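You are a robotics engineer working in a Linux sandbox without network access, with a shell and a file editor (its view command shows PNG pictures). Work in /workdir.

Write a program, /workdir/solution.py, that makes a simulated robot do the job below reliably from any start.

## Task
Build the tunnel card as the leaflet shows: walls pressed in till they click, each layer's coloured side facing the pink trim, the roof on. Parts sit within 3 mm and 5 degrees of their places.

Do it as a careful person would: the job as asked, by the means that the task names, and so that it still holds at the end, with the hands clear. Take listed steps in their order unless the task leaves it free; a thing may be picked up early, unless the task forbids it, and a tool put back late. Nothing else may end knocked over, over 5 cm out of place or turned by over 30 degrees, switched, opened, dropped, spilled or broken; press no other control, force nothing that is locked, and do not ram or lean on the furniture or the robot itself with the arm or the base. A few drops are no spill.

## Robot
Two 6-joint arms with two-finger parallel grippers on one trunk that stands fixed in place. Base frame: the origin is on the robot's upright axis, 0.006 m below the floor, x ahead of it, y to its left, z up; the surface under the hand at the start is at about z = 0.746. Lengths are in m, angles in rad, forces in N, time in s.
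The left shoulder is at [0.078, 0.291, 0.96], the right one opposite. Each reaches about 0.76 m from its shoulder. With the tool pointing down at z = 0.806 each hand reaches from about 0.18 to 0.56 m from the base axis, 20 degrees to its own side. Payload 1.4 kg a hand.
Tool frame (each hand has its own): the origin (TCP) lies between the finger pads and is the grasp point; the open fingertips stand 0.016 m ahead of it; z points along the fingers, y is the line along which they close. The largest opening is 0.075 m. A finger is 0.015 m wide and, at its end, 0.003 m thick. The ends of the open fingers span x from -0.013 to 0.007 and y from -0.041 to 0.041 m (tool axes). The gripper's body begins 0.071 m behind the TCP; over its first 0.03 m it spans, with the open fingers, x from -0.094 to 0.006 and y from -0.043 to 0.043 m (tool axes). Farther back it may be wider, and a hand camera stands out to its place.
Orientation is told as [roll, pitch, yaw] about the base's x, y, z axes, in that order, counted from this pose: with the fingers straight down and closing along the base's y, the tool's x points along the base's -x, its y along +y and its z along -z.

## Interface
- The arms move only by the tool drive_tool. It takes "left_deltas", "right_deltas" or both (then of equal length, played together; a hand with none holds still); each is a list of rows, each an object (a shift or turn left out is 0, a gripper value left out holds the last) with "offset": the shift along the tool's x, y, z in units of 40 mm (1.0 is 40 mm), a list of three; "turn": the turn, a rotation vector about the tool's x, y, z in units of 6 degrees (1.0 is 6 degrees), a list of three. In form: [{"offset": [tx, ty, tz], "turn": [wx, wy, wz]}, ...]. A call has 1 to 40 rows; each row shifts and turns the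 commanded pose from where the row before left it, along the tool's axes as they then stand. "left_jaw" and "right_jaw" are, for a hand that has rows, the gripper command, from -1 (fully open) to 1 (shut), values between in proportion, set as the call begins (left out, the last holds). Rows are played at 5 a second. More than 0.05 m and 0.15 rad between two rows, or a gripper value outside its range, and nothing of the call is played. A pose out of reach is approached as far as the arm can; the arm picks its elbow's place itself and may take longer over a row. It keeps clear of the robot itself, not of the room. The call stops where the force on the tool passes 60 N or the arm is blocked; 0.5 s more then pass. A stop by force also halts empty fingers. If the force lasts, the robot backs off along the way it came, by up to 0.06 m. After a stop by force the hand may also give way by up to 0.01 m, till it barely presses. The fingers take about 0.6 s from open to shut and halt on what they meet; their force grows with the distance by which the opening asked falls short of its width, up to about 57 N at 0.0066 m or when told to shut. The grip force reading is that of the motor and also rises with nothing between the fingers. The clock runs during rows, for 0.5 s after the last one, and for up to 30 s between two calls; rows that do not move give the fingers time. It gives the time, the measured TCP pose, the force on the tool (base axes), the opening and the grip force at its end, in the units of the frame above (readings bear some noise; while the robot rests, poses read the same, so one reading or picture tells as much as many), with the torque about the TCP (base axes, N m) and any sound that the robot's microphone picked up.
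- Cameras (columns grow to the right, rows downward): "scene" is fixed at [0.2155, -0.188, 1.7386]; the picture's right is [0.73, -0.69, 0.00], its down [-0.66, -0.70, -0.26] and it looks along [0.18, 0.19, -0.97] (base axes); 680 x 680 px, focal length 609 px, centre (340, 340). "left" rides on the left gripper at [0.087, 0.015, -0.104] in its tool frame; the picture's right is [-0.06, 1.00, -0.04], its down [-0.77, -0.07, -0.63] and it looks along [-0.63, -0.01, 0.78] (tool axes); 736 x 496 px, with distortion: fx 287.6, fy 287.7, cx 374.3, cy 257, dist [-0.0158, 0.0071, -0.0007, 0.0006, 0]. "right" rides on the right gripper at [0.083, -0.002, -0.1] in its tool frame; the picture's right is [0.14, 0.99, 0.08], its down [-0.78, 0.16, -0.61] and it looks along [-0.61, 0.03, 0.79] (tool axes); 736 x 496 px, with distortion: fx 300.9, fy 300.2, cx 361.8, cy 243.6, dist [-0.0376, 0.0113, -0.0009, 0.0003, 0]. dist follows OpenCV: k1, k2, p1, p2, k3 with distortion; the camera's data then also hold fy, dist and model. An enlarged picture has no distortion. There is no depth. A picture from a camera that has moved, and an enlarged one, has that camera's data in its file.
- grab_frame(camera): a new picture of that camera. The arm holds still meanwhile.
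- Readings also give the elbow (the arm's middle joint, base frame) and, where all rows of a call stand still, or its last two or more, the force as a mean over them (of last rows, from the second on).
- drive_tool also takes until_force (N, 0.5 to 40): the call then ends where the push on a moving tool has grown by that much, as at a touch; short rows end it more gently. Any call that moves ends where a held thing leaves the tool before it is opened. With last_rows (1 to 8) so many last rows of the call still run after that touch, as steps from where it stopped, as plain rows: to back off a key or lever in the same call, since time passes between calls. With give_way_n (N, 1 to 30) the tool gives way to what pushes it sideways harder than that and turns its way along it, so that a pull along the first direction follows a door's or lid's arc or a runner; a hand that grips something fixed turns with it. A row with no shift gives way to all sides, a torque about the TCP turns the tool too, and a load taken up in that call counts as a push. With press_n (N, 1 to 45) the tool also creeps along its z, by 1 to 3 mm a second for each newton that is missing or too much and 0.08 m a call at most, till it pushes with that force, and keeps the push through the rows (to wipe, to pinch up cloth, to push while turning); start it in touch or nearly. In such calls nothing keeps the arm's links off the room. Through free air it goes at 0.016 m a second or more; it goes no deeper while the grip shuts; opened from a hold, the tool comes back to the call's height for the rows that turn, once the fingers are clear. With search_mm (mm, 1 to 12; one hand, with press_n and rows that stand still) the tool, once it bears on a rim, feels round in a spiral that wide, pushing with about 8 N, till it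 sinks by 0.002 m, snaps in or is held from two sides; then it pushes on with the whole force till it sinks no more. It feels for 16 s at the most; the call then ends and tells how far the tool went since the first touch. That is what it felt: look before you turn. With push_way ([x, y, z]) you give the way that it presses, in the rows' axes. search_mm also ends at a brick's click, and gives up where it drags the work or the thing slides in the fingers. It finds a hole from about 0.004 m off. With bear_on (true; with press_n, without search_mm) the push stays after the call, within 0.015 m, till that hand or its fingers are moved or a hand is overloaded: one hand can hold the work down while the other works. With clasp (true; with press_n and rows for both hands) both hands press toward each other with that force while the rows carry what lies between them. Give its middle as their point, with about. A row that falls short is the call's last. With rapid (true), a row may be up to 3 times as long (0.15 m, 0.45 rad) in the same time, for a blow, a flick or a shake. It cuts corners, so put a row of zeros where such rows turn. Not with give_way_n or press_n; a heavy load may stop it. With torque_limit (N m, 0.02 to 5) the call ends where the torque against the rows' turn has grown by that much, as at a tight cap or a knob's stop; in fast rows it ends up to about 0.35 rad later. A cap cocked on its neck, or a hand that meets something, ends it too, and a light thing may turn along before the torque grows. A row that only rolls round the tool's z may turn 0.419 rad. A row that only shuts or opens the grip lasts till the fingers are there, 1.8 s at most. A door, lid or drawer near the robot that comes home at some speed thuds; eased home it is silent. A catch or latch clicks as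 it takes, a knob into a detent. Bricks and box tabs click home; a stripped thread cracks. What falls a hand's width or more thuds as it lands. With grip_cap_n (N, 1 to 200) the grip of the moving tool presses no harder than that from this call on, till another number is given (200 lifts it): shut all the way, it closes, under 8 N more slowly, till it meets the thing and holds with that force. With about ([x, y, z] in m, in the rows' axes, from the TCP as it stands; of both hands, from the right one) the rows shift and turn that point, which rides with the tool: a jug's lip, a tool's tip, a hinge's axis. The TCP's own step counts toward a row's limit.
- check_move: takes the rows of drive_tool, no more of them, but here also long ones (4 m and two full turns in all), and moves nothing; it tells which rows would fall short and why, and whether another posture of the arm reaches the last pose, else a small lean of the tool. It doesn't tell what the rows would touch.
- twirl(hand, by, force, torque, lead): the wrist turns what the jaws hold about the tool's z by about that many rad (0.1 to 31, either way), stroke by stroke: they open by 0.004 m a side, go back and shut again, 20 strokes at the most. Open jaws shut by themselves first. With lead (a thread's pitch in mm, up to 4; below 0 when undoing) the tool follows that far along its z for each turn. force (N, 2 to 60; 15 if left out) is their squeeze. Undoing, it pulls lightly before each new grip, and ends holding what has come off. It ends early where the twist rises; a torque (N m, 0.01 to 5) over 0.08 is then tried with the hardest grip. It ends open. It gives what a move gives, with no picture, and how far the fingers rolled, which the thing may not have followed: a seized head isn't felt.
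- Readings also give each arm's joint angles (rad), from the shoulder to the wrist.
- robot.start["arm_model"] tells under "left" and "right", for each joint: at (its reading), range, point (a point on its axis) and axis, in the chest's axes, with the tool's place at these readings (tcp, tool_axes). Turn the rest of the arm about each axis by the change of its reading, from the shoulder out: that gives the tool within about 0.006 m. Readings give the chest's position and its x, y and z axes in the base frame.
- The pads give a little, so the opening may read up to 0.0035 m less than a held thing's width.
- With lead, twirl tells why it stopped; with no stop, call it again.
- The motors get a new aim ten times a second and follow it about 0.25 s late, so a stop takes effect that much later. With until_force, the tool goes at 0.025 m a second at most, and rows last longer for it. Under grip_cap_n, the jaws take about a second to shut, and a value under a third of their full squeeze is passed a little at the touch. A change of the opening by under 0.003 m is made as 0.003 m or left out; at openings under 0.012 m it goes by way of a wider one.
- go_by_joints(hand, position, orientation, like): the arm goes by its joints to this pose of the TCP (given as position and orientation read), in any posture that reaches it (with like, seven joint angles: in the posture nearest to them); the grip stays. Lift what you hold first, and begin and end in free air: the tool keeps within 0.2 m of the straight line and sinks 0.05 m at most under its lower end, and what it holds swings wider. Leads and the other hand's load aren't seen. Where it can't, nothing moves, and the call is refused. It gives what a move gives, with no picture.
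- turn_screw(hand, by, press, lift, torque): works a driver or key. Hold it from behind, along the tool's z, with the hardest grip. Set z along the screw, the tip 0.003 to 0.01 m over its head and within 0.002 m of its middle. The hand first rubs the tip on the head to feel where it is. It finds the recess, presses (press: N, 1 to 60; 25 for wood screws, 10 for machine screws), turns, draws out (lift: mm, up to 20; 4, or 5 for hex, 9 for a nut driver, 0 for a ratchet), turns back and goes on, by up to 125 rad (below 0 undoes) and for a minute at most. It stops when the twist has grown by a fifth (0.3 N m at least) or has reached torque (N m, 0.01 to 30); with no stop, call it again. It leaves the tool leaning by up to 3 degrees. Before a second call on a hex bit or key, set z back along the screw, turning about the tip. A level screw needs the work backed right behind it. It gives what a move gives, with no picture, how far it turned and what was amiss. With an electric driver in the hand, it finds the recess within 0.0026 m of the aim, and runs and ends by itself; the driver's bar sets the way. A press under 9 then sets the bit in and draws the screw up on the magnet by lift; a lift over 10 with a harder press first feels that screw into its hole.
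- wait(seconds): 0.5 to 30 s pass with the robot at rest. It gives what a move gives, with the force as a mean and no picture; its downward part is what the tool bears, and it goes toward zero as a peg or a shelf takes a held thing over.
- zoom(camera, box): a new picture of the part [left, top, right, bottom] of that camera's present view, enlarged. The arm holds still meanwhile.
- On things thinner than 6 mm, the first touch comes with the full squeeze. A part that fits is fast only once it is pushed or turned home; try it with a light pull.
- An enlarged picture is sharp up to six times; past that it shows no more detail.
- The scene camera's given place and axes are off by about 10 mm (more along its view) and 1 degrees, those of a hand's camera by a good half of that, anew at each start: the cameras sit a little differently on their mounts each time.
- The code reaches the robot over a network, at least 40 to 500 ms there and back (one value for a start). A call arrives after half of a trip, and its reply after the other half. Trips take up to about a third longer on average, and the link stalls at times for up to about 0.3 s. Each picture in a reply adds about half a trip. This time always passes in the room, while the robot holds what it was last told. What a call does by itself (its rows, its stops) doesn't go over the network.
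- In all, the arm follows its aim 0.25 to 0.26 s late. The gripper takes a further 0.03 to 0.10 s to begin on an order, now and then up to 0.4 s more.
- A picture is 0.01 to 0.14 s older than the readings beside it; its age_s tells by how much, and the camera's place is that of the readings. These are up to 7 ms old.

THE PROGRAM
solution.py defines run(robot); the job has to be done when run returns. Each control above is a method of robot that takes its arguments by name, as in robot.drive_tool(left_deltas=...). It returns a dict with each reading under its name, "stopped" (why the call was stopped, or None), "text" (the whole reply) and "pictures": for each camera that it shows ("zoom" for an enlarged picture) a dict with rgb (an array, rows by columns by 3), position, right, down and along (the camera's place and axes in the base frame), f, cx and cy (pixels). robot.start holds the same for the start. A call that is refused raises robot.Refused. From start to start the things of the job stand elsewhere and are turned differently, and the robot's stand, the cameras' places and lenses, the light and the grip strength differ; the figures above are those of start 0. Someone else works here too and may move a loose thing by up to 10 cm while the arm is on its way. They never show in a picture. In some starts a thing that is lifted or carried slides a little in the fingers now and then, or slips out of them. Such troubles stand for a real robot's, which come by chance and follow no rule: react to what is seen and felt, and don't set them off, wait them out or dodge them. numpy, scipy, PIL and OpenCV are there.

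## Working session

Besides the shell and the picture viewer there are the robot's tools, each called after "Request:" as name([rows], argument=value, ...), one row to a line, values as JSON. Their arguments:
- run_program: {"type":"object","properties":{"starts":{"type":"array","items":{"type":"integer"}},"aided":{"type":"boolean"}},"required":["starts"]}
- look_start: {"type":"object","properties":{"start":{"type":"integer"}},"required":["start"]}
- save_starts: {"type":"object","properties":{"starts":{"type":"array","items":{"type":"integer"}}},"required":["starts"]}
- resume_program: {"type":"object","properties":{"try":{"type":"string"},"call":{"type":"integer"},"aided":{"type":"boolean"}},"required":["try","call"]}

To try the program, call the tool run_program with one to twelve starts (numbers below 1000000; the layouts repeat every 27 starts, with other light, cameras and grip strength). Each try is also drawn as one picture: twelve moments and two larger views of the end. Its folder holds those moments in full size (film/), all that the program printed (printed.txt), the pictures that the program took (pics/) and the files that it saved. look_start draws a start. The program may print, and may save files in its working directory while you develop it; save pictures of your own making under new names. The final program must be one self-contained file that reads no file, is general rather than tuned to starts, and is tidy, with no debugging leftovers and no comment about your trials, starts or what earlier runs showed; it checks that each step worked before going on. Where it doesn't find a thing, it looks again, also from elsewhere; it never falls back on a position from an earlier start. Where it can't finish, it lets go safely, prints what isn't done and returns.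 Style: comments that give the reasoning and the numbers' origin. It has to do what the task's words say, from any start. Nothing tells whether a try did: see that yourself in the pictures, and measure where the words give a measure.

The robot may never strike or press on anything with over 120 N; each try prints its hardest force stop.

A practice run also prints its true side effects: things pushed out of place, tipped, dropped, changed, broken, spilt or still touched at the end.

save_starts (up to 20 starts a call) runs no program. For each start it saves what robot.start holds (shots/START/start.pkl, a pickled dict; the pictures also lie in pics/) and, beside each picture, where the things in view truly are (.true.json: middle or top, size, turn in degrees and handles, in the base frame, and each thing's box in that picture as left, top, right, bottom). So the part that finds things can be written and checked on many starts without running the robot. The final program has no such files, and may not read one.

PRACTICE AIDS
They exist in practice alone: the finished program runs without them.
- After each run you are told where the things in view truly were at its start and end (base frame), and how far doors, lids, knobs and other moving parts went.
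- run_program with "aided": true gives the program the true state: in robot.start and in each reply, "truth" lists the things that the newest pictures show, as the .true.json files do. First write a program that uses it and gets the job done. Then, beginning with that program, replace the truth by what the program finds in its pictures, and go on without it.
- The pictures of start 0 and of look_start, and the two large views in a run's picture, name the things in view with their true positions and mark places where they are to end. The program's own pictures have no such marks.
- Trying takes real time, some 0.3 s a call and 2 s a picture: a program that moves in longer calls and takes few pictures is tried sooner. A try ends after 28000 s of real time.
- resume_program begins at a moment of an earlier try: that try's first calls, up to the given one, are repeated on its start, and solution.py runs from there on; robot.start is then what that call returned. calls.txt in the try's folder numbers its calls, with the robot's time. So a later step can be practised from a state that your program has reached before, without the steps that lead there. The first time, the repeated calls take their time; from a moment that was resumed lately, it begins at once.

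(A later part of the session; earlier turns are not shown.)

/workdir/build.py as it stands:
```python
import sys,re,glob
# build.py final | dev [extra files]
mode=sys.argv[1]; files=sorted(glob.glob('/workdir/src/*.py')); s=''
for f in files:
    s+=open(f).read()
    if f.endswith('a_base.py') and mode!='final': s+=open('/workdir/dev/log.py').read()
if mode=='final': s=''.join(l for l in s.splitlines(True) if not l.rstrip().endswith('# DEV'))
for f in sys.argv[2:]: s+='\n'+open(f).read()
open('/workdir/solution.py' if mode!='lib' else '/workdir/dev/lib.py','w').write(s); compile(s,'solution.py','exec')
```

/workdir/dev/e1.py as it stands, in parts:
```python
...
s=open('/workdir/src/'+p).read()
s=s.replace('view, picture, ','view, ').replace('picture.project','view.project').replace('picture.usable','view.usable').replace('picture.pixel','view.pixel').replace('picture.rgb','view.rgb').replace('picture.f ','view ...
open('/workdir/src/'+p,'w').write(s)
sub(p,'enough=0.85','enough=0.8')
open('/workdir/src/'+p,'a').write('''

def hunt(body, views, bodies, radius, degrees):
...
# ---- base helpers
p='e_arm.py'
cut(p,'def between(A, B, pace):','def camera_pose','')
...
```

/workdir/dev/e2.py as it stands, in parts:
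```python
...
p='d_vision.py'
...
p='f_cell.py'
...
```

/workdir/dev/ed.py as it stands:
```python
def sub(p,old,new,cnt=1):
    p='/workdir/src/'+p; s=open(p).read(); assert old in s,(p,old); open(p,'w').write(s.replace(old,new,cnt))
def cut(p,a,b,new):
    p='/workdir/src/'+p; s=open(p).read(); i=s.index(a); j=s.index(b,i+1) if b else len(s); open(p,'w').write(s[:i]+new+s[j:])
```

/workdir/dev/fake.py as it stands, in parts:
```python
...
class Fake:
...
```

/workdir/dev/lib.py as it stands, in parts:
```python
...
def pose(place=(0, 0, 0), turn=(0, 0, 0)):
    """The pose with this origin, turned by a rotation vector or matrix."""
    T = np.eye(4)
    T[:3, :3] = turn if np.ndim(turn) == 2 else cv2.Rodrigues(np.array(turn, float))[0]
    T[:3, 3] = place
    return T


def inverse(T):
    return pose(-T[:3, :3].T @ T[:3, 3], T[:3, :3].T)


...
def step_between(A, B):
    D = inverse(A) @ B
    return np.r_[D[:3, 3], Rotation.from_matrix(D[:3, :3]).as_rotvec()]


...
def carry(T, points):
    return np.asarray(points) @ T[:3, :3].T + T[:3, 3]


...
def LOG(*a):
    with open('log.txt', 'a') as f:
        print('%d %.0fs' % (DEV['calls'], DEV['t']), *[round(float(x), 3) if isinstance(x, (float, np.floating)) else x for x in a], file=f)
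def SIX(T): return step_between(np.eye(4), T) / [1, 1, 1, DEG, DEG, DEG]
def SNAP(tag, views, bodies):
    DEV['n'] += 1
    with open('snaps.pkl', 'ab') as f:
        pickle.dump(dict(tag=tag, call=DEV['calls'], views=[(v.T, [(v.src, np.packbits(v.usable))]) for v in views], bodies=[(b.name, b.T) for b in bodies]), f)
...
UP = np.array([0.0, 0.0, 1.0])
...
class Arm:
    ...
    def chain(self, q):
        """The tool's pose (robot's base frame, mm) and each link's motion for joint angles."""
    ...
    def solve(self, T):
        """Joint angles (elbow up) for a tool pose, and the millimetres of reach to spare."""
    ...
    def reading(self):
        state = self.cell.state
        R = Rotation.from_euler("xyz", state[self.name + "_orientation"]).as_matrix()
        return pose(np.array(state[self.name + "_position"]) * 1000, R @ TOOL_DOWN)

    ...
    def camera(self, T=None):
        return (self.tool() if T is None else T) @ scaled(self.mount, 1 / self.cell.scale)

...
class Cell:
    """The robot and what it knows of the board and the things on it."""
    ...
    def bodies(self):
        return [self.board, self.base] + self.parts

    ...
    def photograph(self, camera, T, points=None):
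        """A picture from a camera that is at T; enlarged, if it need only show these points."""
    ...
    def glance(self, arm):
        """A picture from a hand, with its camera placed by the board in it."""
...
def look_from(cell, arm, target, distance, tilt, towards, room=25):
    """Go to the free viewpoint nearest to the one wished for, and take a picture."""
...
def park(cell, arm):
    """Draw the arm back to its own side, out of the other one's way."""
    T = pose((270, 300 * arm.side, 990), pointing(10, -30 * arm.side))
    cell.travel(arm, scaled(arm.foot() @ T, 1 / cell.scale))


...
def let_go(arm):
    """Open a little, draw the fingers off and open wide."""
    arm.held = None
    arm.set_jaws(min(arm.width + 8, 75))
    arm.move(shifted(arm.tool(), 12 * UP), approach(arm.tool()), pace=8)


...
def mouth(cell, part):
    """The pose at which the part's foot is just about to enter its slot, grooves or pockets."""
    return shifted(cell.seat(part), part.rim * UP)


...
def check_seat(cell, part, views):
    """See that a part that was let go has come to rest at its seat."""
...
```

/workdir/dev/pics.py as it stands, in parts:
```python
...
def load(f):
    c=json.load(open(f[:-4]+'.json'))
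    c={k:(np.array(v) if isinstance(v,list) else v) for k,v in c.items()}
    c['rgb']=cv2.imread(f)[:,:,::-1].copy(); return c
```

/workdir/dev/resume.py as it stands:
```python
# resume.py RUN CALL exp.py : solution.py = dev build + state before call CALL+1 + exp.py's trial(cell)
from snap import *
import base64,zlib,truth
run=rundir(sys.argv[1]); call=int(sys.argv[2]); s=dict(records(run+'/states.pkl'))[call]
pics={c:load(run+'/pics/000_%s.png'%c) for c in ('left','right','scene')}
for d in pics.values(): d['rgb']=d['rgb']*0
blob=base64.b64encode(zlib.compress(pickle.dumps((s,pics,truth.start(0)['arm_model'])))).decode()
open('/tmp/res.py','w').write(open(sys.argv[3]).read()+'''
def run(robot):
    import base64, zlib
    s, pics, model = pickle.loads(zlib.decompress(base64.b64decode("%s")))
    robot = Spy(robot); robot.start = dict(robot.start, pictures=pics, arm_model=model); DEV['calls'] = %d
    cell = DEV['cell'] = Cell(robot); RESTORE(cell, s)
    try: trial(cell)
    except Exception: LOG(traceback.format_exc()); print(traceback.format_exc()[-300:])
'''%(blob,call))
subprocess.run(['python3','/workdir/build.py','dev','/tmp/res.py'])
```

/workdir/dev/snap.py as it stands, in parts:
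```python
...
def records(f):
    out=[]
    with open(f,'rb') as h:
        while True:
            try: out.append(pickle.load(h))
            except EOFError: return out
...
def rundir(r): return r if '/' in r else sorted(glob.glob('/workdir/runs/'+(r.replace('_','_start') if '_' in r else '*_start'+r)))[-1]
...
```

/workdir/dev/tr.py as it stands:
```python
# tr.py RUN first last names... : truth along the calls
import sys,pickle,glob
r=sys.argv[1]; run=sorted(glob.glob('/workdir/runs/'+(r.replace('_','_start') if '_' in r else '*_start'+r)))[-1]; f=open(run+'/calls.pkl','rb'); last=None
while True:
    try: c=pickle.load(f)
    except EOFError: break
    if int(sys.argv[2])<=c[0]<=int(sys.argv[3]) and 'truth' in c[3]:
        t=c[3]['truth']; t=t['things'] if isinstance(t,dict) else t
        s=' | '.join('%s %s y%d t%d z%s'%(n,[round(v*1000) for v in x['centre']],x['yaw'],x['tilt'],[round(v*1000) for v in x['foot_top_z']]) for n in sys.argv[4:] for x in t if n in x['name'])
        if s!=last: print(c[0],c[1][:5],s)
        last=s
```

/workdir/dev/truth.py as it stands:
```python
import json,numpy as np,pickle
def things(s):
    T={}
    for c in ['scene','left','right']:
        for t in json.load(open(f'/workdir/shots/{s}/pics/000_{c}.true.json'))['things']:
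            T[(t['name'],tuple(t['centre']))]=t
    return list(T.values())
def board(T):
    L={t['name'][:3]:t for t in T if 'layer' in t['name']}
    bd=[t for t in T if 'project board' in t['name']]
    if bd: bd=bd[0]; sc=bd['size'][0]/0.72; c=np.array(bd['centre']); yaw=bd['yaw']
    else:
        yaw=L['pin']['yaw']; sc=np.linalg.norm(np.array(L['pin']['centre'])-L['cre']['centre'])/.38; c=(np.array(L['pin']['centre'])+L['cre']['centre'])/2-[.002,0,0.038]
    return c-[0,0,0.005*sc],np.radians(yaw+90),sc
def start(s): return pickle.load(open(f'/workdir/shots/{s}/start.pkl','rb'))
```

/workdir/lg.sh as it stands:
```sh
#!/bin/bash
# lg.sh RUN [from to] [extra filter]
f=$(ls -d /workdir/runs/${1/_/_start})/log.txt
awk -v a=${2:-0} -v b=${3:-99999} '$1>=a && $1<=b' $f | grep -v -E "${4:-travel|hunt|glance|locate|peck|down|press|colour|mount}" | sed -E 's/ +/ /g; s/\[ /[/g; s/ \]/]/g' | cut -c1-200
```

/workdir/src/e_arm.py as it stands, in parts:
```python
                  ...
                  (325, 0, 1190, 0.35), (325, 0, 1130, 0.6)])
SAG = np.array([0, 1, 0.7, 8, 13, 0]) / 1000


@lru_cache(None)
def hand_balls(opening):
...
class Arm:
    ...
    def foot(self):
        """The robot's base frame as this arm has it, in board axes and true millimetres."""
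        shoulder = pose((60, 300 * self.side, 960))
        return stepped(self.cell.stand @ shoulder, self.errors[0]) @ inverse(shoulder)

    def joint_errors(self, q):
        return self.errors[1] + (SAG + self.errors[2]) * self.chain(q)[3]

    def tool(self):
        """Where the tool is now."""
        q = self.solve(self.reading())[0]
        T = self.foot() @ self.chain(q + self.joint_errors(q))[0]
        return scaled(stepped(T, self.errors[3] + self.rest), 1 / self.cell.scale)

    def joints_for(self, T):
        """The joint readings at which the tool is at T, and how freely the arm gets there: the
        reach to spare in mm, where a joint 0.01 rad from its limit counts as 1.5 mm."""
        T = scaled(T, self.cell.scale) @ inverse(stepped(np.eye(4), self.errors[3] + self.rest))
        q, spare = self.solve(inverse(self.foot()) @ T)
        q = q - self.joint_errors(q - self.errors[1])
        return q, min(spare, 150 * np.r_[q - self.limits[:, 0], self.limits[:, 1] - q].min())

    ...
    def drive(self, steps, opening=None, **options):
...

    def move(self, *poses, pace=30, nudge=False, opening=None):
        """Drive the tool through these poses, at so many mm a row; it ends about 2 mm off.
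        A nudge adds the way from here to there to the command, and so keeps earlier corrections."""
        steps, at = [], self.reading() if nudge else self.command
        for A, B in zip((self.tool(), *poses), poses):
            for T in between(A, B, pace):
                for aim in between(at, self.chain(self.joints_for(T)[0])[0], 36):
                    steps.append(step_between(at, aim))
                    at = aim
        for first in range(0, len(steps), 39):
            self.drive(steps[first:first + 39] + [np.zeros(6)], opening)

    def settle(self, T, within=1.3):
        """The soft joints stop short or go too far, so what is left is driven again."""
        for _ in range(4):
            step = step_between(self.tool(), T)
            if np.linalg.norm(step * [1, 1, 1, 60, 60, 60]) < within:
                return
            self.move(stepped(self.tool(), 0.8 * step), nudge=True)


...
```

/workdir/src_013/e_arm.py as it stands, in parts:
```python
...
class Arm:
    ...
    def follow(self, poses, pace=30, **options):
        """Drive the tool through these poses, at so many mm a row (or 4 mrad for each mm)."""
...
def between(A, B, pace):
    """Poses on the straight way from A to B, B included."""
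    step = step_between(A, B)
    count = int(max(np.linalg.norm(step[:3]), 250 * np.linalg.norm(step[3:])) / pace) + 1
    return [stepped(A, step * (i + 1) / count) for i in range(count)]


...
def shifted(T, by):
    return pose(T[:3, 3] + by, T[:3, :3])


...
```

```bash
cd /workdir/dev && cat > stiff2.py <<'E'
from snap import *
from lib import *
import truth
from fake import Fake
r=sys.argv[1]
run=rundir(r); C=records(run+'/calls.pkl'); n=int(r.split('_')[1]); st=truth.start(n%27); S=dict(records(run+'/states.pkl'))
cell=Cell(Fake(st)); ai=int(sys.argv[2]=='right'); arm=cell.arms[ai]; q0=None
for c in C:
    if c[1]!='drive_tool' or arm.name+'_deltas' not in c[2] or c[0] not in S or not int(sys.argv[3])<=c[0]<=int(sys.argv[4]): continue
    cell.state=c[3]; cmd=S[c[0]]['arms'][ai]['command']
    q=arm.solve(arm.reading())[0]; qc=arm.solve(cmd)[0]
    if q0 is None: q0=q
    T,piv,ax,loads=arm.chain(q); Jv=np.cross(ax,T[:3,3]-piv)/1000
    F,M=np.array(c[3][arm.name+'_force']),np.array(c[3][arm.name+'_wrist_torque'])
    tau=Jv@F+ax@M
    f=lambda v,p=0:' '.join('%5.*f'%(p,x) for x in v)
    print(c[0],'q',f((q-q0)*1000),'| q-qc',f((q-qc)*1000),'| tau',f(tau,1),'| F',f(F),'M',f(M,1))
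print('Jz',Jv[:,2],'q',q)
E
OMP_NUM_THREADS=1 python3 stiff2.py 018_18 right 86 109;  OMP_NUM_THREADS=1 python3 stiff2.py 018_8 left 68 90; OMP_NUM_THREADS=1 python3 stiff2.py 018_18 left 58 67
```

```text
86 q     0     0     0     0     0     0 | q-qc     0    -2    -5     8     7    -2 | tau  -0.3   1.0   2.1   1.7   0.2  -0.2 | F    -6    -5    -1 M  -0.0  -0.1   0.0
87 q     0    -1    10    -8    -3     1 | q-qc     1    -2    -2    10     7     0 | tau   0.7  -1.0  -1.1  -0.7  -0.1   0.1 | F     2     2     1 M  -0.1   0.0  -0.0
88 q    -2     1    17   -20    -6     1 | q-qc    -1    -0     4     2     4     1 | tau   0.2   0.5   0.6   0.3  -0.0  -0.0 | F    -1    -0    -1 M  -0.0  -0.1  -0.0
89 q    -1     1    15   -22    -5     1 | q-qc    -1    -1    -2     6     5     1 | tau  -0.6   1.6   2.7   2.0   0.2  -0.3 | F    -6    -6    -1 M  -0.1   0.0   0.0
90 q    -1     2    25   -31    -5     1 | q-qc     0    -1     3     2     4     2 | tau  -0.0  -1.1  -1.4  -1.0   0.0   0.1 | F     3     2     1 M  -0.1   0.0   0.0
91 q     0     3    26   -32    -4     2 | q-qc     1    -2     1     6     5     3 | tau   0.3  -1.1  -1.1  -0.6  -0.1   0.0 | F     1     2     2 M  -0.1   0.0   0.0
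94 q    -2     4    35   -43    -7     1 | q-qc    -1    -4     0     7     2     2 | tau   0.4  -1.9  -2.1  -1.2  -0.1   0.1 | F     4     3     3 M  -0.1   0.1   0.0
95 q    -1     5    36   -46    -4     1 | q-qc    -1    -6    -8    16     4     2 | tau  -0.1  -3.6  -3.5  -1.8   0.0   0.1 | F     6     4     6 M  -0.2   0.3   0.0
96 q    -1     6    40   -51    -4     1 | q-qc    -0    -9   -12    23     5     2 | tau  -0.1  -5.8  -3.8  -1.0   0.1  -0.0 | F     2     1    11 M  -0.3   0.5   0.0
97 q    -0     0    57   -69    -5    -1 | q-qc     0   -19    -3    18     4     0 | tau   0.2  -7.4  -4.7  -1.1   0.1  -0.0 | F     1     1    14 M  -0.3   0.6   0.0
98 q    -1     1    58   -70    -4    -1 | q-qc    -1   -22   -10    28     4    -0 | tau   0.3  -8.4  -3.9   0.1   0.2  -0.1 | F    -5    -3    17 M  -0.3   0.6  -0.0
99 q    -1    -1    70   -92    -2    -5 | q-qc    -1   -28    -5    18     7    -4 | tau   0.4 -10.4  -5.7  -0.7   0.2  -0.1 | F    -3    -1    21 M  -0.4   0.8  -0.0
100 q     0     3    74  -114     9   -10 | q-qc     0   -28    -9     8    18    -9 | tau   0.1 -11.1  -5.8  -0.5   0.3  -0.2 | F    -4    -2    22 M  -0.5   0.8  -0.0
101 q     1     4    79  -126    12   -13 | q-qc     1   -32   -12     8    20   -13 | tau   0.8 -12.0  -6.2  -0.6   0.2  -0.2 | F    -5    -2    24 M  -0.5   0.7   0.0
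102 q     3     3    88  -141    18   -13 | q-qc     2   -37   -11     4    27   -13 | tau   1.0 -13.2  -6.5  -0.4   0.3  -0.2 | F    -7    -3    26 M  -0.5   0.7   0.0
103 q     3     7    91  -151    20   -14 | q-qc     2   -37   -15     6    28   -14 | tau   1.2 -14.1  -6.8  -0.3   0.3  -0.2 | F    -8    -3    28 M  -0.5   0.8  -0.0
104 q     2    13    95  -162    21   -17 | q-qc     1   -35   -19     7    29   -17 | tau   1.0 -13.4  -6.2  -0.1   0.4  -0.3 | F    -9    -4    27 M  -0.5   0.6  -0.0
105 q     3    14   106  -179    24   -19 | q-qc     1   -39   -15     2    31   -19 | tau   1.5 -14.6  -6.7  -0.1   0.4  -0.3 | F   -10    -4    30 M  -0.6   0.7  -0.1
106 q     4    22   112  -230    39   -19 | q-qc     2   -36   -16   -38    46   -20 | tau   1.1 -14.1  -6.9  -0.6   0.5  -0.3 | F    -8    -3    28 M  -0.6   0.6   0.0
107 q     4    22   120  -248    43   -22 | q-qc     2   -40   -15   -45    50   -23 | tau   1.1 -15.9  -8.3  -1.3   0.6  -0.3 | F    -7    -3    31 M  -0.6   0.6  -0.0
108 q     7    27   118  -258    52   -21 | q-qc     4   -39   -25   -43    59   -22 | tau   1.4 -17.3  -8.9  -1.4   0.7  -0.3 | F    -9    -3    33 M  -0.7   0.5  -0.1
109 q     9    12   110  -275    70   -26 | q-qc     2   -15    -9   -17    18    -5 | tau  -0.2  -5.2  -1.2   1.0   0.4  -0.3 | F    -8    -6    11 M  -0.2   0.4   0.0
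Jz [ 0.   -0.58 -0.37 -0.13  0.03  0.  ] q [0.65 0.91 1.15 0.36 1.9  0.49]
68 q     0     0     0     0     0     0 | q-qc     1     8   -10    16    -2    -1 | tau   0.6  -1.0  -2.3  -1.8  -0.3   0.2 | F     6    -6     0 M   0.1   0.1  -0.0
69 q     0     2     1   -13     2     0 | q-qc     1     9   -16    19    -2    -1 | tau   1.1  -0.5  -1.9  -1.6  -0.4   0.3 | F     5    -6    -1 M   0.0   0.1  -0.0
70 q     1     0    13   -23    -0    -1 | q-qc     2     5    -9    14    -4    -2 | tau   0.2  -0.5  -1.8  -1.6  -0.2   0.2 | F     6    -5    -1 M   0.0   0.1   0.0
71 q     0     1    17   -29     0     0 | q-qc     1     4    -6    13    -4    -1 | tau   0.6  -0.8  -1.6  -1.2  -0.3   0.2 | F     4    -4     0 M   0.0   0.1  -0.0
72 q    -1     1    26   -37    -0    -1 | q-qc     0     1     0     8    -5    -2 | tau   0.3  -0.7  -1.7  -1.3  -0.2   0.1 | F     4    -4     0 M  -0.0   0.1  -0.1
75 q     1     2    32   -47     2    -0 | q-qc     2    -2    -2    11    -3    -2 | tau  -0.3  -1.0  -0.8  -0.3   0.0   0.0 | F     1    -0     2 M   0.0   0.2   0.0
76 q     0     4    35   -54     7    -3 | q-qc     1    -5    -5    15     2    -5 | tau  -0.2  -2.1   0.5   1.5   0.3  -0.2 | F    -6     6     6 M   0.1   0.3   0.0
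77 q     1     5    38   -59    12    -5 | q-qc     2    -9   -10    22     7    -7 | tau   0.0  -3.4  -0.4   1.2   0.3  -0.2 | F    -6     5     8 M   0.1   0.3   0.0
78 q     1     4    47   -78    16   -10 | q-qc     2   -15    -7    15    11   -12 | tau   1.1  -6.7  -4.1  -1.0   0.1   0.0 | F    -1    -2    13 M   0.1   0.4   0.0
79 q     2     6    53   -92    24   -11 | q-qc     3   -19    -8    13    18   -13 | tau   0.5  -6.9  -3.2  -0.0   0.4  -0.2 | F    -4     2    14 M   0.2   0.4   0.0
80 q     2     2    71  -124    30   -13 | q-qc     2   -28     4    -8    25   -16 | tau   1.5  -7.6  -4.4  -0.9   0.1  -0.0 | F    -2    -1    14 M   0.1   0.3  -0.0
81 q     3     9    66  -131    39   -13 | q-qc     3   -26    -8    -4    34   -16 | tau   1.8  -9.7  -5.1  -0.8   0.3  -0.0 | F    -5     0    19 M   0.1   0.3  -0.0
82 q     3    10    76  -155    50   -16 | q-qc     3   -30    -4   -16    44   -18 | tau   1.1 -10.0  -4.9  -0.5   0.6  -0.2 | F    -6     2    20 M   0.1   0.3  -0.0
83 q     5    14    82  -187    60   -18 | q-qc     4   -32    -4   -36    54   -21 | tau   1.0 -10.0  -5.0  -0.6   0.7  -0.2 | F    -6     2    20 M   0.2   0.2   0.0
84 q     5    15    91  -210    69   -20 | q-qc     4   -36    -3   -48    62   -24 | tau   1.8 -11.3  -6.1  -1.2   0.6  -0.1 | F    -5     0    22 M   0.2   0.2   0.1
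85 q     6    19    95  -230    79   -23 | q-qc     4   -37    -5   -56    72   -27 | tau   1.0 -12.7  -6.4  -1.0   1.1  -0.3 | F    -7     3    24 M   0.2   0.1   0.0
86 q     5    31    86  -250    94   -27 | q-qc     3   -30   -22   -65    87   -32 | tau   1.1 -12.9  -6.5  -1.1   1.1  -0.3 | F    -7     3    25 M   0.2   0.2  -0.0
87 q     6    39    85  -272   110   -28 | q-qc     3   -27   -30   -75   102   -33 | tau   0.2 -12.4  -6.2  -1.1   1.3  -0.4 | F    -6     4    24 M   0.3   0.2  -0.0
88 q     4    38   104  -306   113   -34 | q-qc    -0   -34   -18   -97   105   -40 | tau   0.1 -12.2  -6.6  -1.5   1.3  -0.4 | F    -4     3    23 M   0.3   0.2  -0.1
89 q     5    38   119  -334   121   -35 | q-qc     0   -38   -11  -113   112   -42 | tau  -0.1 -12.6  -6.7  -1.6   1.3  -0.4 | F    -4     3    24 M   0.3   0.2  -0.0
90 q     5    27   125  -362   139   -41 | q-qc    -0   -11     6   -28    18    -6 | tau  -0.1  -1.8   0.6   1.1   0.5  -0.3 | F    -7     5     5 M   0.1   0.1  -0.0
Jz [-0.   -0.58 -0.37 -0.13  0.05  0.  ] q [0.76 0.96 1.19 0.23 2.12 0.52]
58 q     0     0     0     0     0     0 | q-qc    -1    -1     1     2    -1     2 | tau   0.2  -1.2  -1.1  -0.5  -0.1   0.0 | F     2    -1     2 M   0.0   0.0  -0.0
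59 q     1    -1     7    -6     0     1 | q-qc     1    -3     4     1    -1     3 | tau  -0.2  -0.5  -0.3  -0.1   0.1  -0.1 | F     0     0     1 M   0.0   0.1  -0.1
62 q     1    -2    21   -19     0     1 | q-qc    -0    -8     9     1    -1     2 | tau  -0.5  -2.7  -3.3  -2.0   0.2   0.1 | F     8    -2     4 M   0.1   0.1   0.0
63 q     1    -6    35   -32    -0     0 | q-qc    -0   -16    14    -0    -2     2 | tau  -0.1  -4.8  -4.4  -1.9   0.0   0.1 | F     7    -2     9 M   0.1   0.2  -0.0
64 q    -1    -3    31   -31    -2     1 | q-qc    -2   -16     2    13    -3     2 | tau   0.5  -3.3  -0.4   1.5  -0.2  -0.1 | F    -7     1     9 M   0.1   0.1   0.0
65 q     1    -3    37   -37    -0     1 | q-qc     0   -21    -1    19    -2     2 | tau   0.3  -7.9  -5.0  -0.7  -0.1   0.0 | F     2    -1    17 M   0.1   0.3  -0.0
66 q    -0    -5    46   -47     1     1 | q-qc    -1   -26    -0    21    -1     3 | tau   0.2  -9.2  -5.4  -0.3  -0.1   0.0 | F     1    -1    20 M   0.2   0.7   0.0
67 q     0    -8    41   -42    -1    -1 | q-qc     1    -3    -5     5    -1    -2 | tau  -0.3  -0.3   1.8   2.1   0.1  -0.2 | F    -8     4     3 M   0.1   0.1   0.0
Jz [-0.   -0.47 -0.28 -0.03 -0.    0.  ] q [0.35 0.84 1.17 0.84 1.67 0.4 ]
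```

```bash
cd /workdir/dev && cat > e.py <<'E'
from ed import *
sub('e_arm.py','''SAG = np.array([0, 1, 0.7, 8, 13, 0]) / 1000
''','''SAG = np.array([0, 1, 0.7, 8, 13, 0]) / 1000
# How far each motor falls behind its command (rad per N m), as the readings show under load.
GIVE = np.array([3, 2.6, 2.3, 77, 85, 85]) / 1000
''')
cut('e_arm.py','    def move(self','    def settle','''    def follow(self, aims, start, opening=None):
        """Drive through these poses, given as readings, counting the rows from the start pose."""
        aims = [start] + [T for A, B in zip([start] + aims, aims) for T in between(A, B, 36)]
        steps = [step_between(A, B) for A, B in zip(aims, aims[1:])]
        for first in range(0, len(steps), 39):
            self.drive(steps[first:first + 39] + [np.zeros(6)], opening)

    def move(self, *poses, pace=30, nudge=False, opening=None):
        """Drive the tool through these poses, at so many mm a row; it ends about 2 mm off.
        A nudge adds the way from here to there to the command, and so keeps earlier corrections."""
        aims = [self.chain(self.joints_for(T)[0])[0]
                for A, B in zip((self.tool(), *poses), poses) for T in between(A, B, pace)]
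        self.follow(aims, self.reading() if nudge else self.command, opening)

    def bear_down(self, T, point, forces):
        """With the tool stopped at T, push straight down through a point with each of these
        forces in turn. The wrist is thirty times as soft as the shoulder, so a command straight
        down would push sideways too; each joint is sent as far ahead as it will give."""
        q = self.joints_for(T)[0]
        pivots, axes = self.chain(q + self.joint_errors(q))[1:3]
        levers = np.cross(axes, carry(inverse(self.foot()), point * self.cell.scale) - pivots)[:, 2]
        self.follow([self.chain(q - (GIVE + SAG) * levers * force / 1000)[0] for force in forces],
                    self.command)

''')
E
python3 e.py; cat > x1.py <<'E'
def trial(cell):
    arm = next(a for a in cell.arms if a.held); part = arm.held
    seat = cell.seat(part); T = shifted(seat, UP) @ inverse(arm.grip)
    last = 0
    for force in range(3, 43, 3):
        arm.bear_down(T, seat[:3, 3], np.linspace(last, force, 3)[1:]); last = force
        q = arm.solve(arm.reading())[0]
        LOG('  press', force, SIX(inverse(seat) @ part.T), (q - arm.joints_for(T)[0]) * 1000, (q - arm.solve(arm.command)[0]) * 1000, cell.state[arm.name + '_force'], cell.state[arm.name + '_wrist_torque'])
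        if cell.clicks: break
    arm.bear_down(T, seat[:3, 3], np.linspace(force, 0, 8)[1:])
    LOG('  unloaded', SIX(inverse(seat) @ part.T))
    let_go(arm)
    check_seat(cell, part, [cell.glance(each) for each in cell.arms])
E
OMP_NUM_THREADS=1 python3 resume.py 018_18 93 x1.py
```

```text
(no output)
```

Request:
resume_program(try="runs/018_start18", call=93, aided=true)

```text
start 18: the program ran to its end; ended at 178 s after 14 calls; force stops 0; side effects: the hand isn't clear of tunnel wall1; picture: runs/019_start18/film.png
truly, at the start (base frame, m): orange sky layer middle [0.459, -0.114, 0.798], turned -85.0 degrees; purple hill layer middle [0.588, 0.261, 0.791], turned -85.0 degrees; teal tree layer middle [0.423, 0.246, 0.794], turned -85.0 degrees; pink tulip layer middle [0.541, -0.106, 0.797], turned -85.0 degrees; cream window layer middle [0.502, 0.253, 0.799], turned -85.0 degrees; tunnel card roof middle [0.625, -0.15, 0.769], turned 97.0 degrees; white grooved wall middle [0.511, 0.373, 0.806], turned 95.0 degrees; white grooved wall middle [0.524, -0.204, 0.806], turned 82.0 degrees; tunnel card base middle [0.521, 0.073, 0.761], turned -85.0 degrees; blue project board middle [0.519, 0.073, 0.76], turned -85.0 degrees
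truly, at the end (base frame, m): orange sky layer middle [0.459, -0.114, 0.798], turned -85.0 degrees; purple hill layer middle [0.588, 0.261, 0.791], turned -85.0 degrees; teal tree layer middle [0.423, 0.246, 0.794], turned -85.0 degrees; pink tulip layer middle [0.541, -0.106, 0.797], turned -85.0 degrees; cream window layer middle [0.502, 0.253, 0.799], turned -85.0 degrees; tunnel card roof middle [0.625, -0.15, 0.769], turned 97.0 degrees; white grooved wall middle [0.522, 0.133, 0.809], turned 95.0 degrees; white grooved wall middle [0.533, 0.014, 0.809], turned 95.0 degrees; tunnel card base middle [0.52, 0.073, 0.761], turned -85.0 degrees; blue project board middle [0.52, 0.073, 0.76], turned -85.0 degrees; tunnel card leaflet middle [0.79, 0.147, 0.881], turned -83.0 degrees
```

```bash
cd /workdir && ./lg.sh 019_18 0 999 'travel|locate'
```

```text
94 159s press 3 [-2.06 -0.2 0.04 -0.02 0.32 0.14] [0.24 -0.95 3.74 1.91 -3.36 -0.77] [0.24 -6.74 0.82 -17.75 2.88 -0.64] [-7.6, -6.1, 1.6] [0.05, -0.01, 0.03]
95 161s press 6 [-2.7 -0.46 -0.88 -0.02 0.37 0.08] [0.29 -2.06 8.98 -1.09 -3.29 0.47] [0.29 -13.63 3.12 -40.41 9.19 0.72] [-6.5, -4.8, 3.8] [-0.01, -0.05, 0.05]
96 162s press 9 [-3.1 -0.6 -2.15 -0.08 0.73 0.12] [-0.73 5.76 -2.6 8.38 -6.16 0.07] [-0.73 -11.6 -11.38 -50.59 12.56 0.45] [3.8, 2.6, 11.1] [-0.13, 0.2, 0.02]
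97 163s press 12 [-4.02 -0.53 -2.97 -0.07 0.79 0.23] [-0.2 3.79 3.91 4.4 -7.44 -0.9] [-0.2 -19.35 -7.8 -74.23 17.52 -0.38] [1.8, 2.0, 13.1] [-0.14, 0.19, 0.03]
98 165s press 15 [-5.81 -1.12 -4.67 -0.05 1.01 0.22] [-0.51 1.4 13.68 0.53 -9.59 0.13] [-0.51 -27.53 -0.97 -97.76 21.61 0.77] [-1.7, -1.3, 15.9] [-0.15, 0.17, 0.05]
99 166s press 18 [-6.9 -0.88 -6.19 -0.19 1.08 0.3] [1.58 2.21 17.48 -1.85 -7.97 0.03] [1.58 -32.5 -0.09 -119.79 29.47 0.81] [0.0, -0.1, 19.2] [-0.17, 0.25, 0.08]
100 167s press 21 [-7.81 -2.07 -8.13 -0.35 1.5 0.27] [-0.12 8.79 10.43 6.1 -9.93 -0.47] [-0.12 -31.71 -10.07 -131.5 33.76 0.43] [-2.4, -2.1, 21.0] [-0.2, 0.09, 0.01]
101 169s press 24 [-9.03 -3.25 -9.24 -0.46 1.85 0.17] [-1.37 11.72 7.35 12.88 -10.96 0.69] [-1.37 -34.57 -16.08 -144.38 38.96 1.72] [1.4, 1.0, 23.9] [-0.24, 0.11, -0.01]
102 170s TEXT ['heard: snap'] None
102 170s press 27 [-10.37 -2.67 -12.06 -0.68 2.15 0.29] [0.99 20.03 0.93 17.43 -10.48 0.54] [0.99 -32.04 -25.42 -159.48 45.69 1.7] [-3.0, -3.7, 24.2] [0.13, -0.45, 0.08]
103 172s unloaded [-2.07 -1.47 1.49 -0.37 0.27 -0.12]
106 177s glance left 0.91 [0.87 -0.69 0.82 -0.13 -0.2 -0.01] 0.955
107 177s glance right 0.826 [-0.46 -0.91 1.06 0.17 -0.32 0.] 0.955
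107 177s PLACED right wall 0.838 [-0.18 0.15 0.1 0.04 -0.1 -0.05] base [-1.92 -0.43 -0.08]
```

```bash
cd /workdir/dev && OMP_NUM_THREADS=1 python3 resume.py 018_8 74 x1.py
```

```text
(no output)
```

Request:
resume_program(try="runs/018_start8", call=74, aided=true)

```text
start 8: the program ran to its end; ended at 115 s after 12 calls; force stops 0; side effects: the hand isn't clear of tunnel wall0; picture: runs/020_start8/film.png
truly, at the start (base frame, m): orange sky layer middle [0.405, -0.31, 0.797], turned -92.0 degrees; purple hill layer middle [0.592, 0.062, 0.79], turned -92.0 degrees; teal tree layer middle [0.417, 0.07, 0.792], turned -92.0 degrees; pink tulip layer middle [0.49, -0.314, 0.796], turned -92.0 degrees; cream window layer middle [0.502, 0.066, 0.798], turned -93.0 degrees; tunnel card roof middle [0.589, -0.345, 0.766], turned -129.0 degrees; white grooved wall middle [0.527, 0.19, 0.805], turned 88.0 degrees; white grooved wall middle [0.44, -0.437, 0.805], turned 88.0 degrees; tunnel card base middle [0.496, -0.124, 0.758], turned -92.0 degrees; blue project board middle [0.494, -0.124, 0.757], turned -92.0 degrees
truly, at the end (base frame, m): orange sky layer middle [0.405, -0.31, 0.797], turned -92.0 degrees; purple hill layer middle [0.592, 0.062, 0.79], turned -93.0 degrees; teal tree layer middle [0.417, 0.07, 0.792], turned -92.0 degrees; pink tulip layer middle [0.49, -0.314, 0.796], turned -92.0 degrees; cream window layer middle [0.502, 0.066, 0.798], turned -93.0 degrees; tunnel card roof middle [0.589, -0.345, 0.766], turned -129.0 degrees; white grooved wall middle [0.506, -0.06, 0.809], turned 87.0 degrees; white grooved wall middle [0.44, -0.437, 0.805], turned 88.0 degrees; tunnel card base middle [0.495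, -0.123, 0.758], turned -92.0 degrees; blue project board middle [0.494, -0.124, 0.757], turned -92.0 degrees; tunnel card leaflet middle [0.779, -0.257, 0.877], turned -94.0 degrees
```

```bash
cd /workdir && ./lg.sh 020_8 0 999 'travel|locate'
```

```text
75 101s press 3 [-2.85 0.41 0.03 0.2 0.34 -0.31] [1.82 -2.9 6.61 1.88 -3.13 -2.62] [1.82 -8.9 3.53 -22.64 8.77 -2.57] [-0.9, 1.6, 4.1] [0.04, 0.1, 0.01]
76 102s press 6 [-3.18 1.04 -1.19 0.21 0.63 -0.37] [-0.22 0.06 4. 4.99 -7.41 -3.64] [-0.22 -11.93 -2.15 -44.04 16.39 -3.52] [-4.9, 6.4, 6.1] [-0.01, -0.1, 0.02]
77 103s press 9 [-3.97 0.87 -2.41 0.45 0.85 -0.53] [1.02 5.95 -3.97 11.91 -7.82 -5.48] [1.02 -12.03 -13.2 -61.64 27.89 -5.31] [-3.6, 3.3, 8.8] [0.01, 0.04, -0.02]
78 105s press 12 [-4.36 2.54 -3.41 0.63 1.01 -0.39] [-0.4 6.87 -3.16 14.74 -6.78 -4.8] [-0.4 -17.1 -15.45 -83.33 40.83 -4.58] [2.8, -1.5, 13.6] [0.03, 0.06, -0.01]
79 106s press 15 [-6.49 1.9 -4.41 0.72 1.12 -0.49] [3.06 5.5 2.45 13.69 -5.93 -3.21] [3.06 -24.46 -12.92 -108.9 53.58 -2.93] [2.9, -0.8, 16.8] [0.0, 0.02, -0.01]
80 107s press 18 [-6.5 3.3 -5.4 0.77 1.23 -0.45] [0.83 4.98 6.71 11.55 -7.3 -4.37] [0.83 -30.98 -11.74 -135.56 64.11 -4.03] [-2.5, 2.4, 17.1] [-0.04, -0.18, 0.04]
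81 108s TEXT ['heard: snap'] None
81 108s press 21 [-8.3 5.65 -9.21 1.29 1.89 -0.34] [-0.39 16.19 -4.24 26.42 -7.6 -3.55] [-0.39 -25.76 -25.75 -145.2 75.71 -3.16] [-1.6, 1.7, 20.6] [-0.26, -0.47, -0.07]
82 110s unloaded [-0.95 0.71 1.01 0.51 0.22 -0.11]
85 114s glance left 0.774 [0.12 -0.61 -0.05 -0.1 0.13 0.11] 1.0
86 114s glance right 0.937 [-0.75 -0.29 0.57 -0.08 0.05 -0.01] 1.0
86 114s PLACED left wall 0.921 [-0.03 -0.12 0.02 0.1 -0.3 0.02] base [-0.48 1.32 0.44]
```

```bash
cd /workdir/dev && OMP_NUM_THREADS=1 python3 snap.py 018_0 | tail -c 300; OMP_NUM_THREADS=1 python3 snap.py 018_7 | tail -c 300; cat crop.py; ls ../runs/018_start0/pics | tail -8; ls ../runs/018_start7/pics | tail -8; python3 tr.py 018_0 200 215 teal; python3 tr.py 018_7 295 310 'pink t'
```

```text
er', 140), (22, 'watch purple layer', 147), (23, 'watch purple layer', 150), (24, 'watch purple layer', 162), (25, 'placed purple layer', 176), (26, 'there teal layer', 179), (27, 'watch teal layer', 186), (28, 'watch teal layer', 189), (29, 'watch teal layer', 202), (30, 'placed teal layer', 210)]
teal layer', 188), (29, 'watch teal layer', 209), (30, 'watch teal layer', 237), (31, 'watch teal layer', 261), (32, 'placed teal layer', 269), (33, 'there pink layer', 272), (34, 'watch pink layer', 282), (35, 'watch pink layer', 285), (36, 'watch pink layer', 297), (37, 'placed pink layer', 304)]
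# crop.py RUN snap view x0 y0 x1 y1 scale [more groups] : raw and overlay side by side
from snap import *
run=rundir(sys.argv[1]); S=records(run+'/snaps.pkl'); a=list(map(float,sys.argv[2:])); ims=[]
for k in range(0,len(a),7):
    i,j,x0,y0,x1,y1=map(int,a[k:k+6]); s=a[k+6]; views,bodies=restore(run,S[i])
    for b in ([],bodies):
        im=overlay(g,views[j],b,0,s); ims.append(im[int(y0*s):int(y1*s),int(x0*s):int(x1*s)])
tile(ims,len(ims))
236_zoom.json
236_zoom.png
243_left.json
243_left.png
244_right.json
244_right.png
248_scene.json
248_scene.png
337_zoom.json
337_zoom.png
344_left.json
344_left.png
345_right.json
345_right.png
348_scene.json
348_scene.png
200 drive teal [480, -36, 893] y-94 t0 z[841, 946]
203 drive teal [479, -36, 886] y-94 t0 z[833, 938]
204 drive teal [479, -36, 881] y-94 t0 z[828, 933]
205 drive teal [484, -35, 878] y-94 t18 z[827, 930]
206 drive teal [481, -36, 880] y-94 t4 z[827, 932]
207 drive teal [480, -36, 870] y-94 t2 z[817, 923]
295 drive pink t [457, -150, 887] y-93 t0 z[839, 934]
298 drive pink t [459, -150, 883] y-93 t5 z[835, 930]
299 drive pink t [464, -150, 880] y-93 t27 z[833, 927]
300 drive pink t [462, -150, 882] y-93 t17 z[834, 929]
301 drive pink t [458, -151, 866] y-92 t2 z[817, 916]
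```

```bash
cd /workdir/dev && python3 - <<'E'
import cv2,numpy as np
fs=['018_start0/pics/243_left','018_start0/pics/244_right','018_start7/pics/344_left','018_start7/pics/345_right']
ims=[cv2.imread('../runs/%s.png'%f) for f in fs]
cv2.imwrite('m.png',np.vstack([np.hstack(ims[:2]),np.hstack(ims[2:])]))
E
ls m.png ../m.png
```

```text
../m.png
m.png
```

View /workdir/dev/m.png

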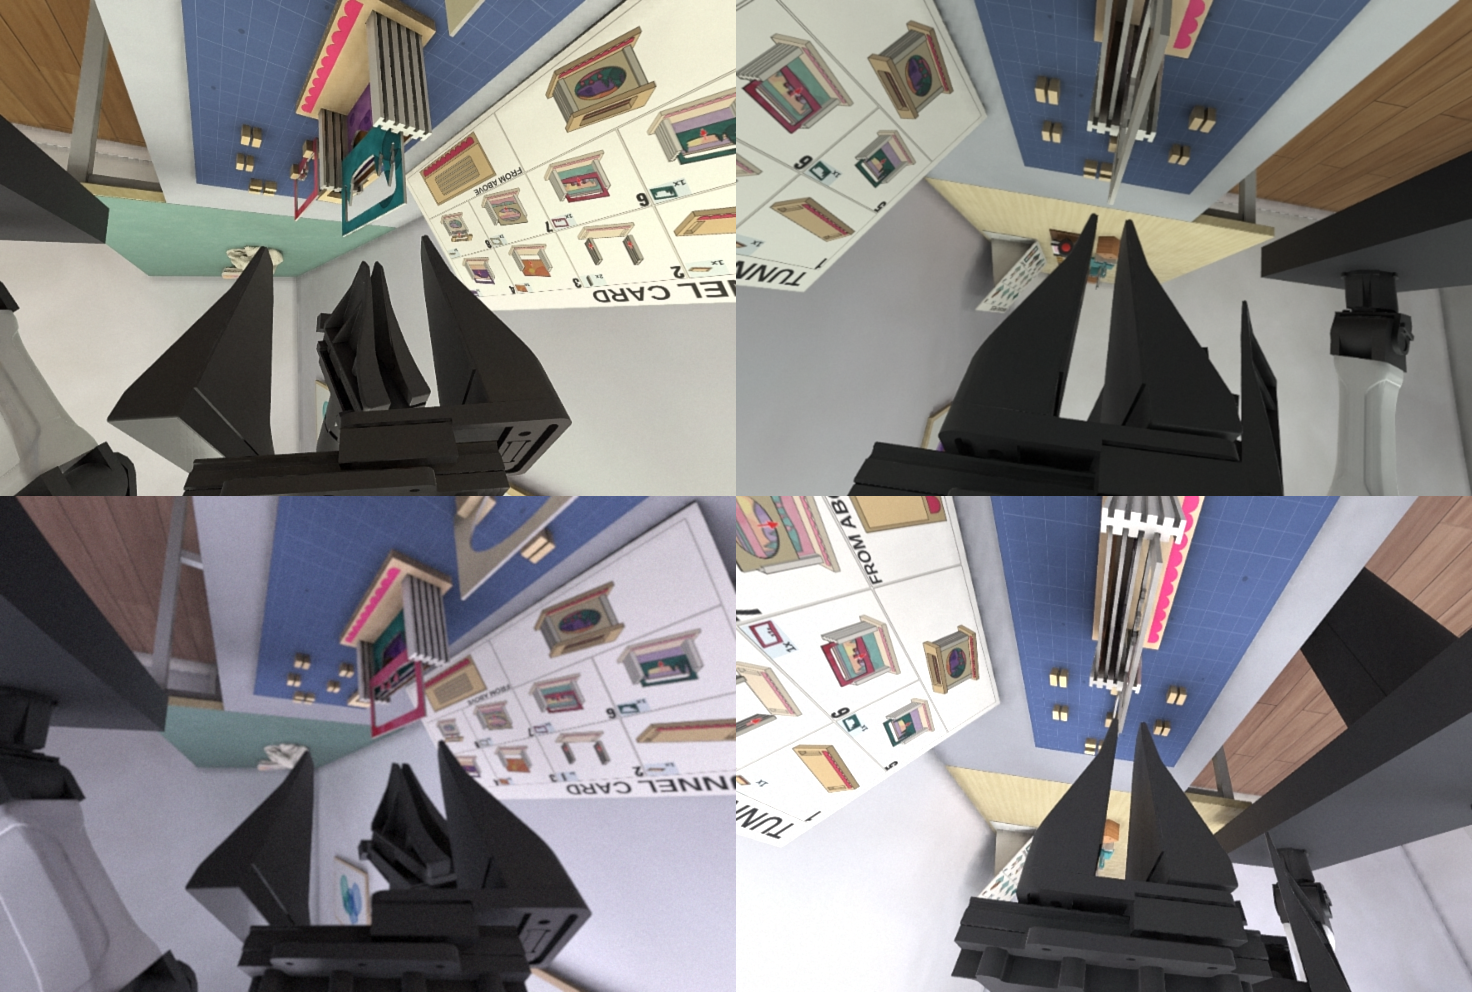

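```bash
cd /workdir/dev && cat > x2.py <<'E'
def trial(cell):
    part = next(p for p in cell.parts if not p.placed)
    for arm in cell.arms: park(cell, arm)
    for arm in cell.arms:
        for tilt, towards in ((35, -70), (50, -30), (20, -60)):
            target = mouth(cell, part)[:3, 3] + (0, -58 * arm.side, -10)
            try: look_from(cell, arm, target, 230, tilt, towards * arm.side, 15)
            except Trouble: continue
            for s in (-1, 1):
                target = mouth(cell, part)[:3, 3] + (0, 58 * s * arm.side, -12)
                v = cell.photograph(arm.name, arm.camera(), target + 16 * np.array(list(product((-1, 1), repeat=3))))
                SNAP('z', [v], cell.bodies())
        park(cell, arm)
E
OMP_NUM_THREADS=1 python3 resume.py 018_0 210 x2.py
```

```text
(no output)
```

Request:
resume_program(try="runs/018_start0", call=210, aided=true)

```text
start 0: the program ran to its end; ended at 359 s after 28 calls; force stops 0; side effects: none; picture: runs/021_start0/film.png
truly, at the start (base frame, m): orange sky layer middle [0.38, -0.215, 0.797], turned -94.0 degrees; purple hill layer middle [0.57, 0.143, 0.79], turned -94.0 degrees; teal tree layer middle [0.4, 0.155, 0.793], turned -94.0 degrees; pink tulip layer middle [0.461, -0.22, 0.796], turned -94.0 degrees; cream window layer middle [0.483, 0.149, 0.798], turned -94.0 degrees; tunnel card roof middle [0.549, -0.272, 0.767], turned 83.0 degrees; white grooved wall middle [0.511, 0.269, 0.805], turned 86.0 degrees; white grooved wall middle [0.409, -0.339, 0.805], turned 86.0 degrees; tunnel card base middle [0.472, -0.036, 0.76], turned -94.0 degrees; blue project board middle [0.47, -0.036, 0.759], turned -94.0 degrees
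truly, at the end (base frame, m): orange sky layer middle [0.498, -0.038, 0.809], turned -94.0 degrees; purple hill layer middle [0.489, -0.036, 0.802], turned -93.0 degrees; teal tree layer middle [0.48, -0.036, 0.87], turned -94.0 degrees; pink tulip layer middle [0.461, -0.22, 0.796], turned -94.0 degrees; cream window layer middle [0.483, 0.149, 0.798], turned -94.0 degrees; tunnel card roof middle [0.549, -0.272, 0.767], turned 83.0 degrees; white grooved wall middle [0.484, 0.025, 0.809], turned 86.0 degrees; white grooved wall middle [0.476, -0.097, 0.809], turned 86.0 degrees; tunnel card base middle [0.472, -0.036, 0.76], turned -94.0 degrees; blue project board middle [0.47, -0.036, 0.759], turned -94.0 degrees
```

```bash
cd /workdir/dev && OMP_NUM_THREADS=1 python3 snap.py 021_0; OMP_NUM_THREADS=1 python3 snap.py 021_0 0 1 2 3 6 7 8 9 10 -c 3 -s 0.85 -raw
```

```text
[(0, 'z', 215), (1, 'z', 216), (2, 'z', 219), (3, 'z', 220), (4, 'z', 223), (5, 'z', 224), (6, 'z', 228), (7, 'z', 229), (8, 'z', 232), (9, 'z', 233), (10, 'z', 236), (11, 'z', 237)]
```

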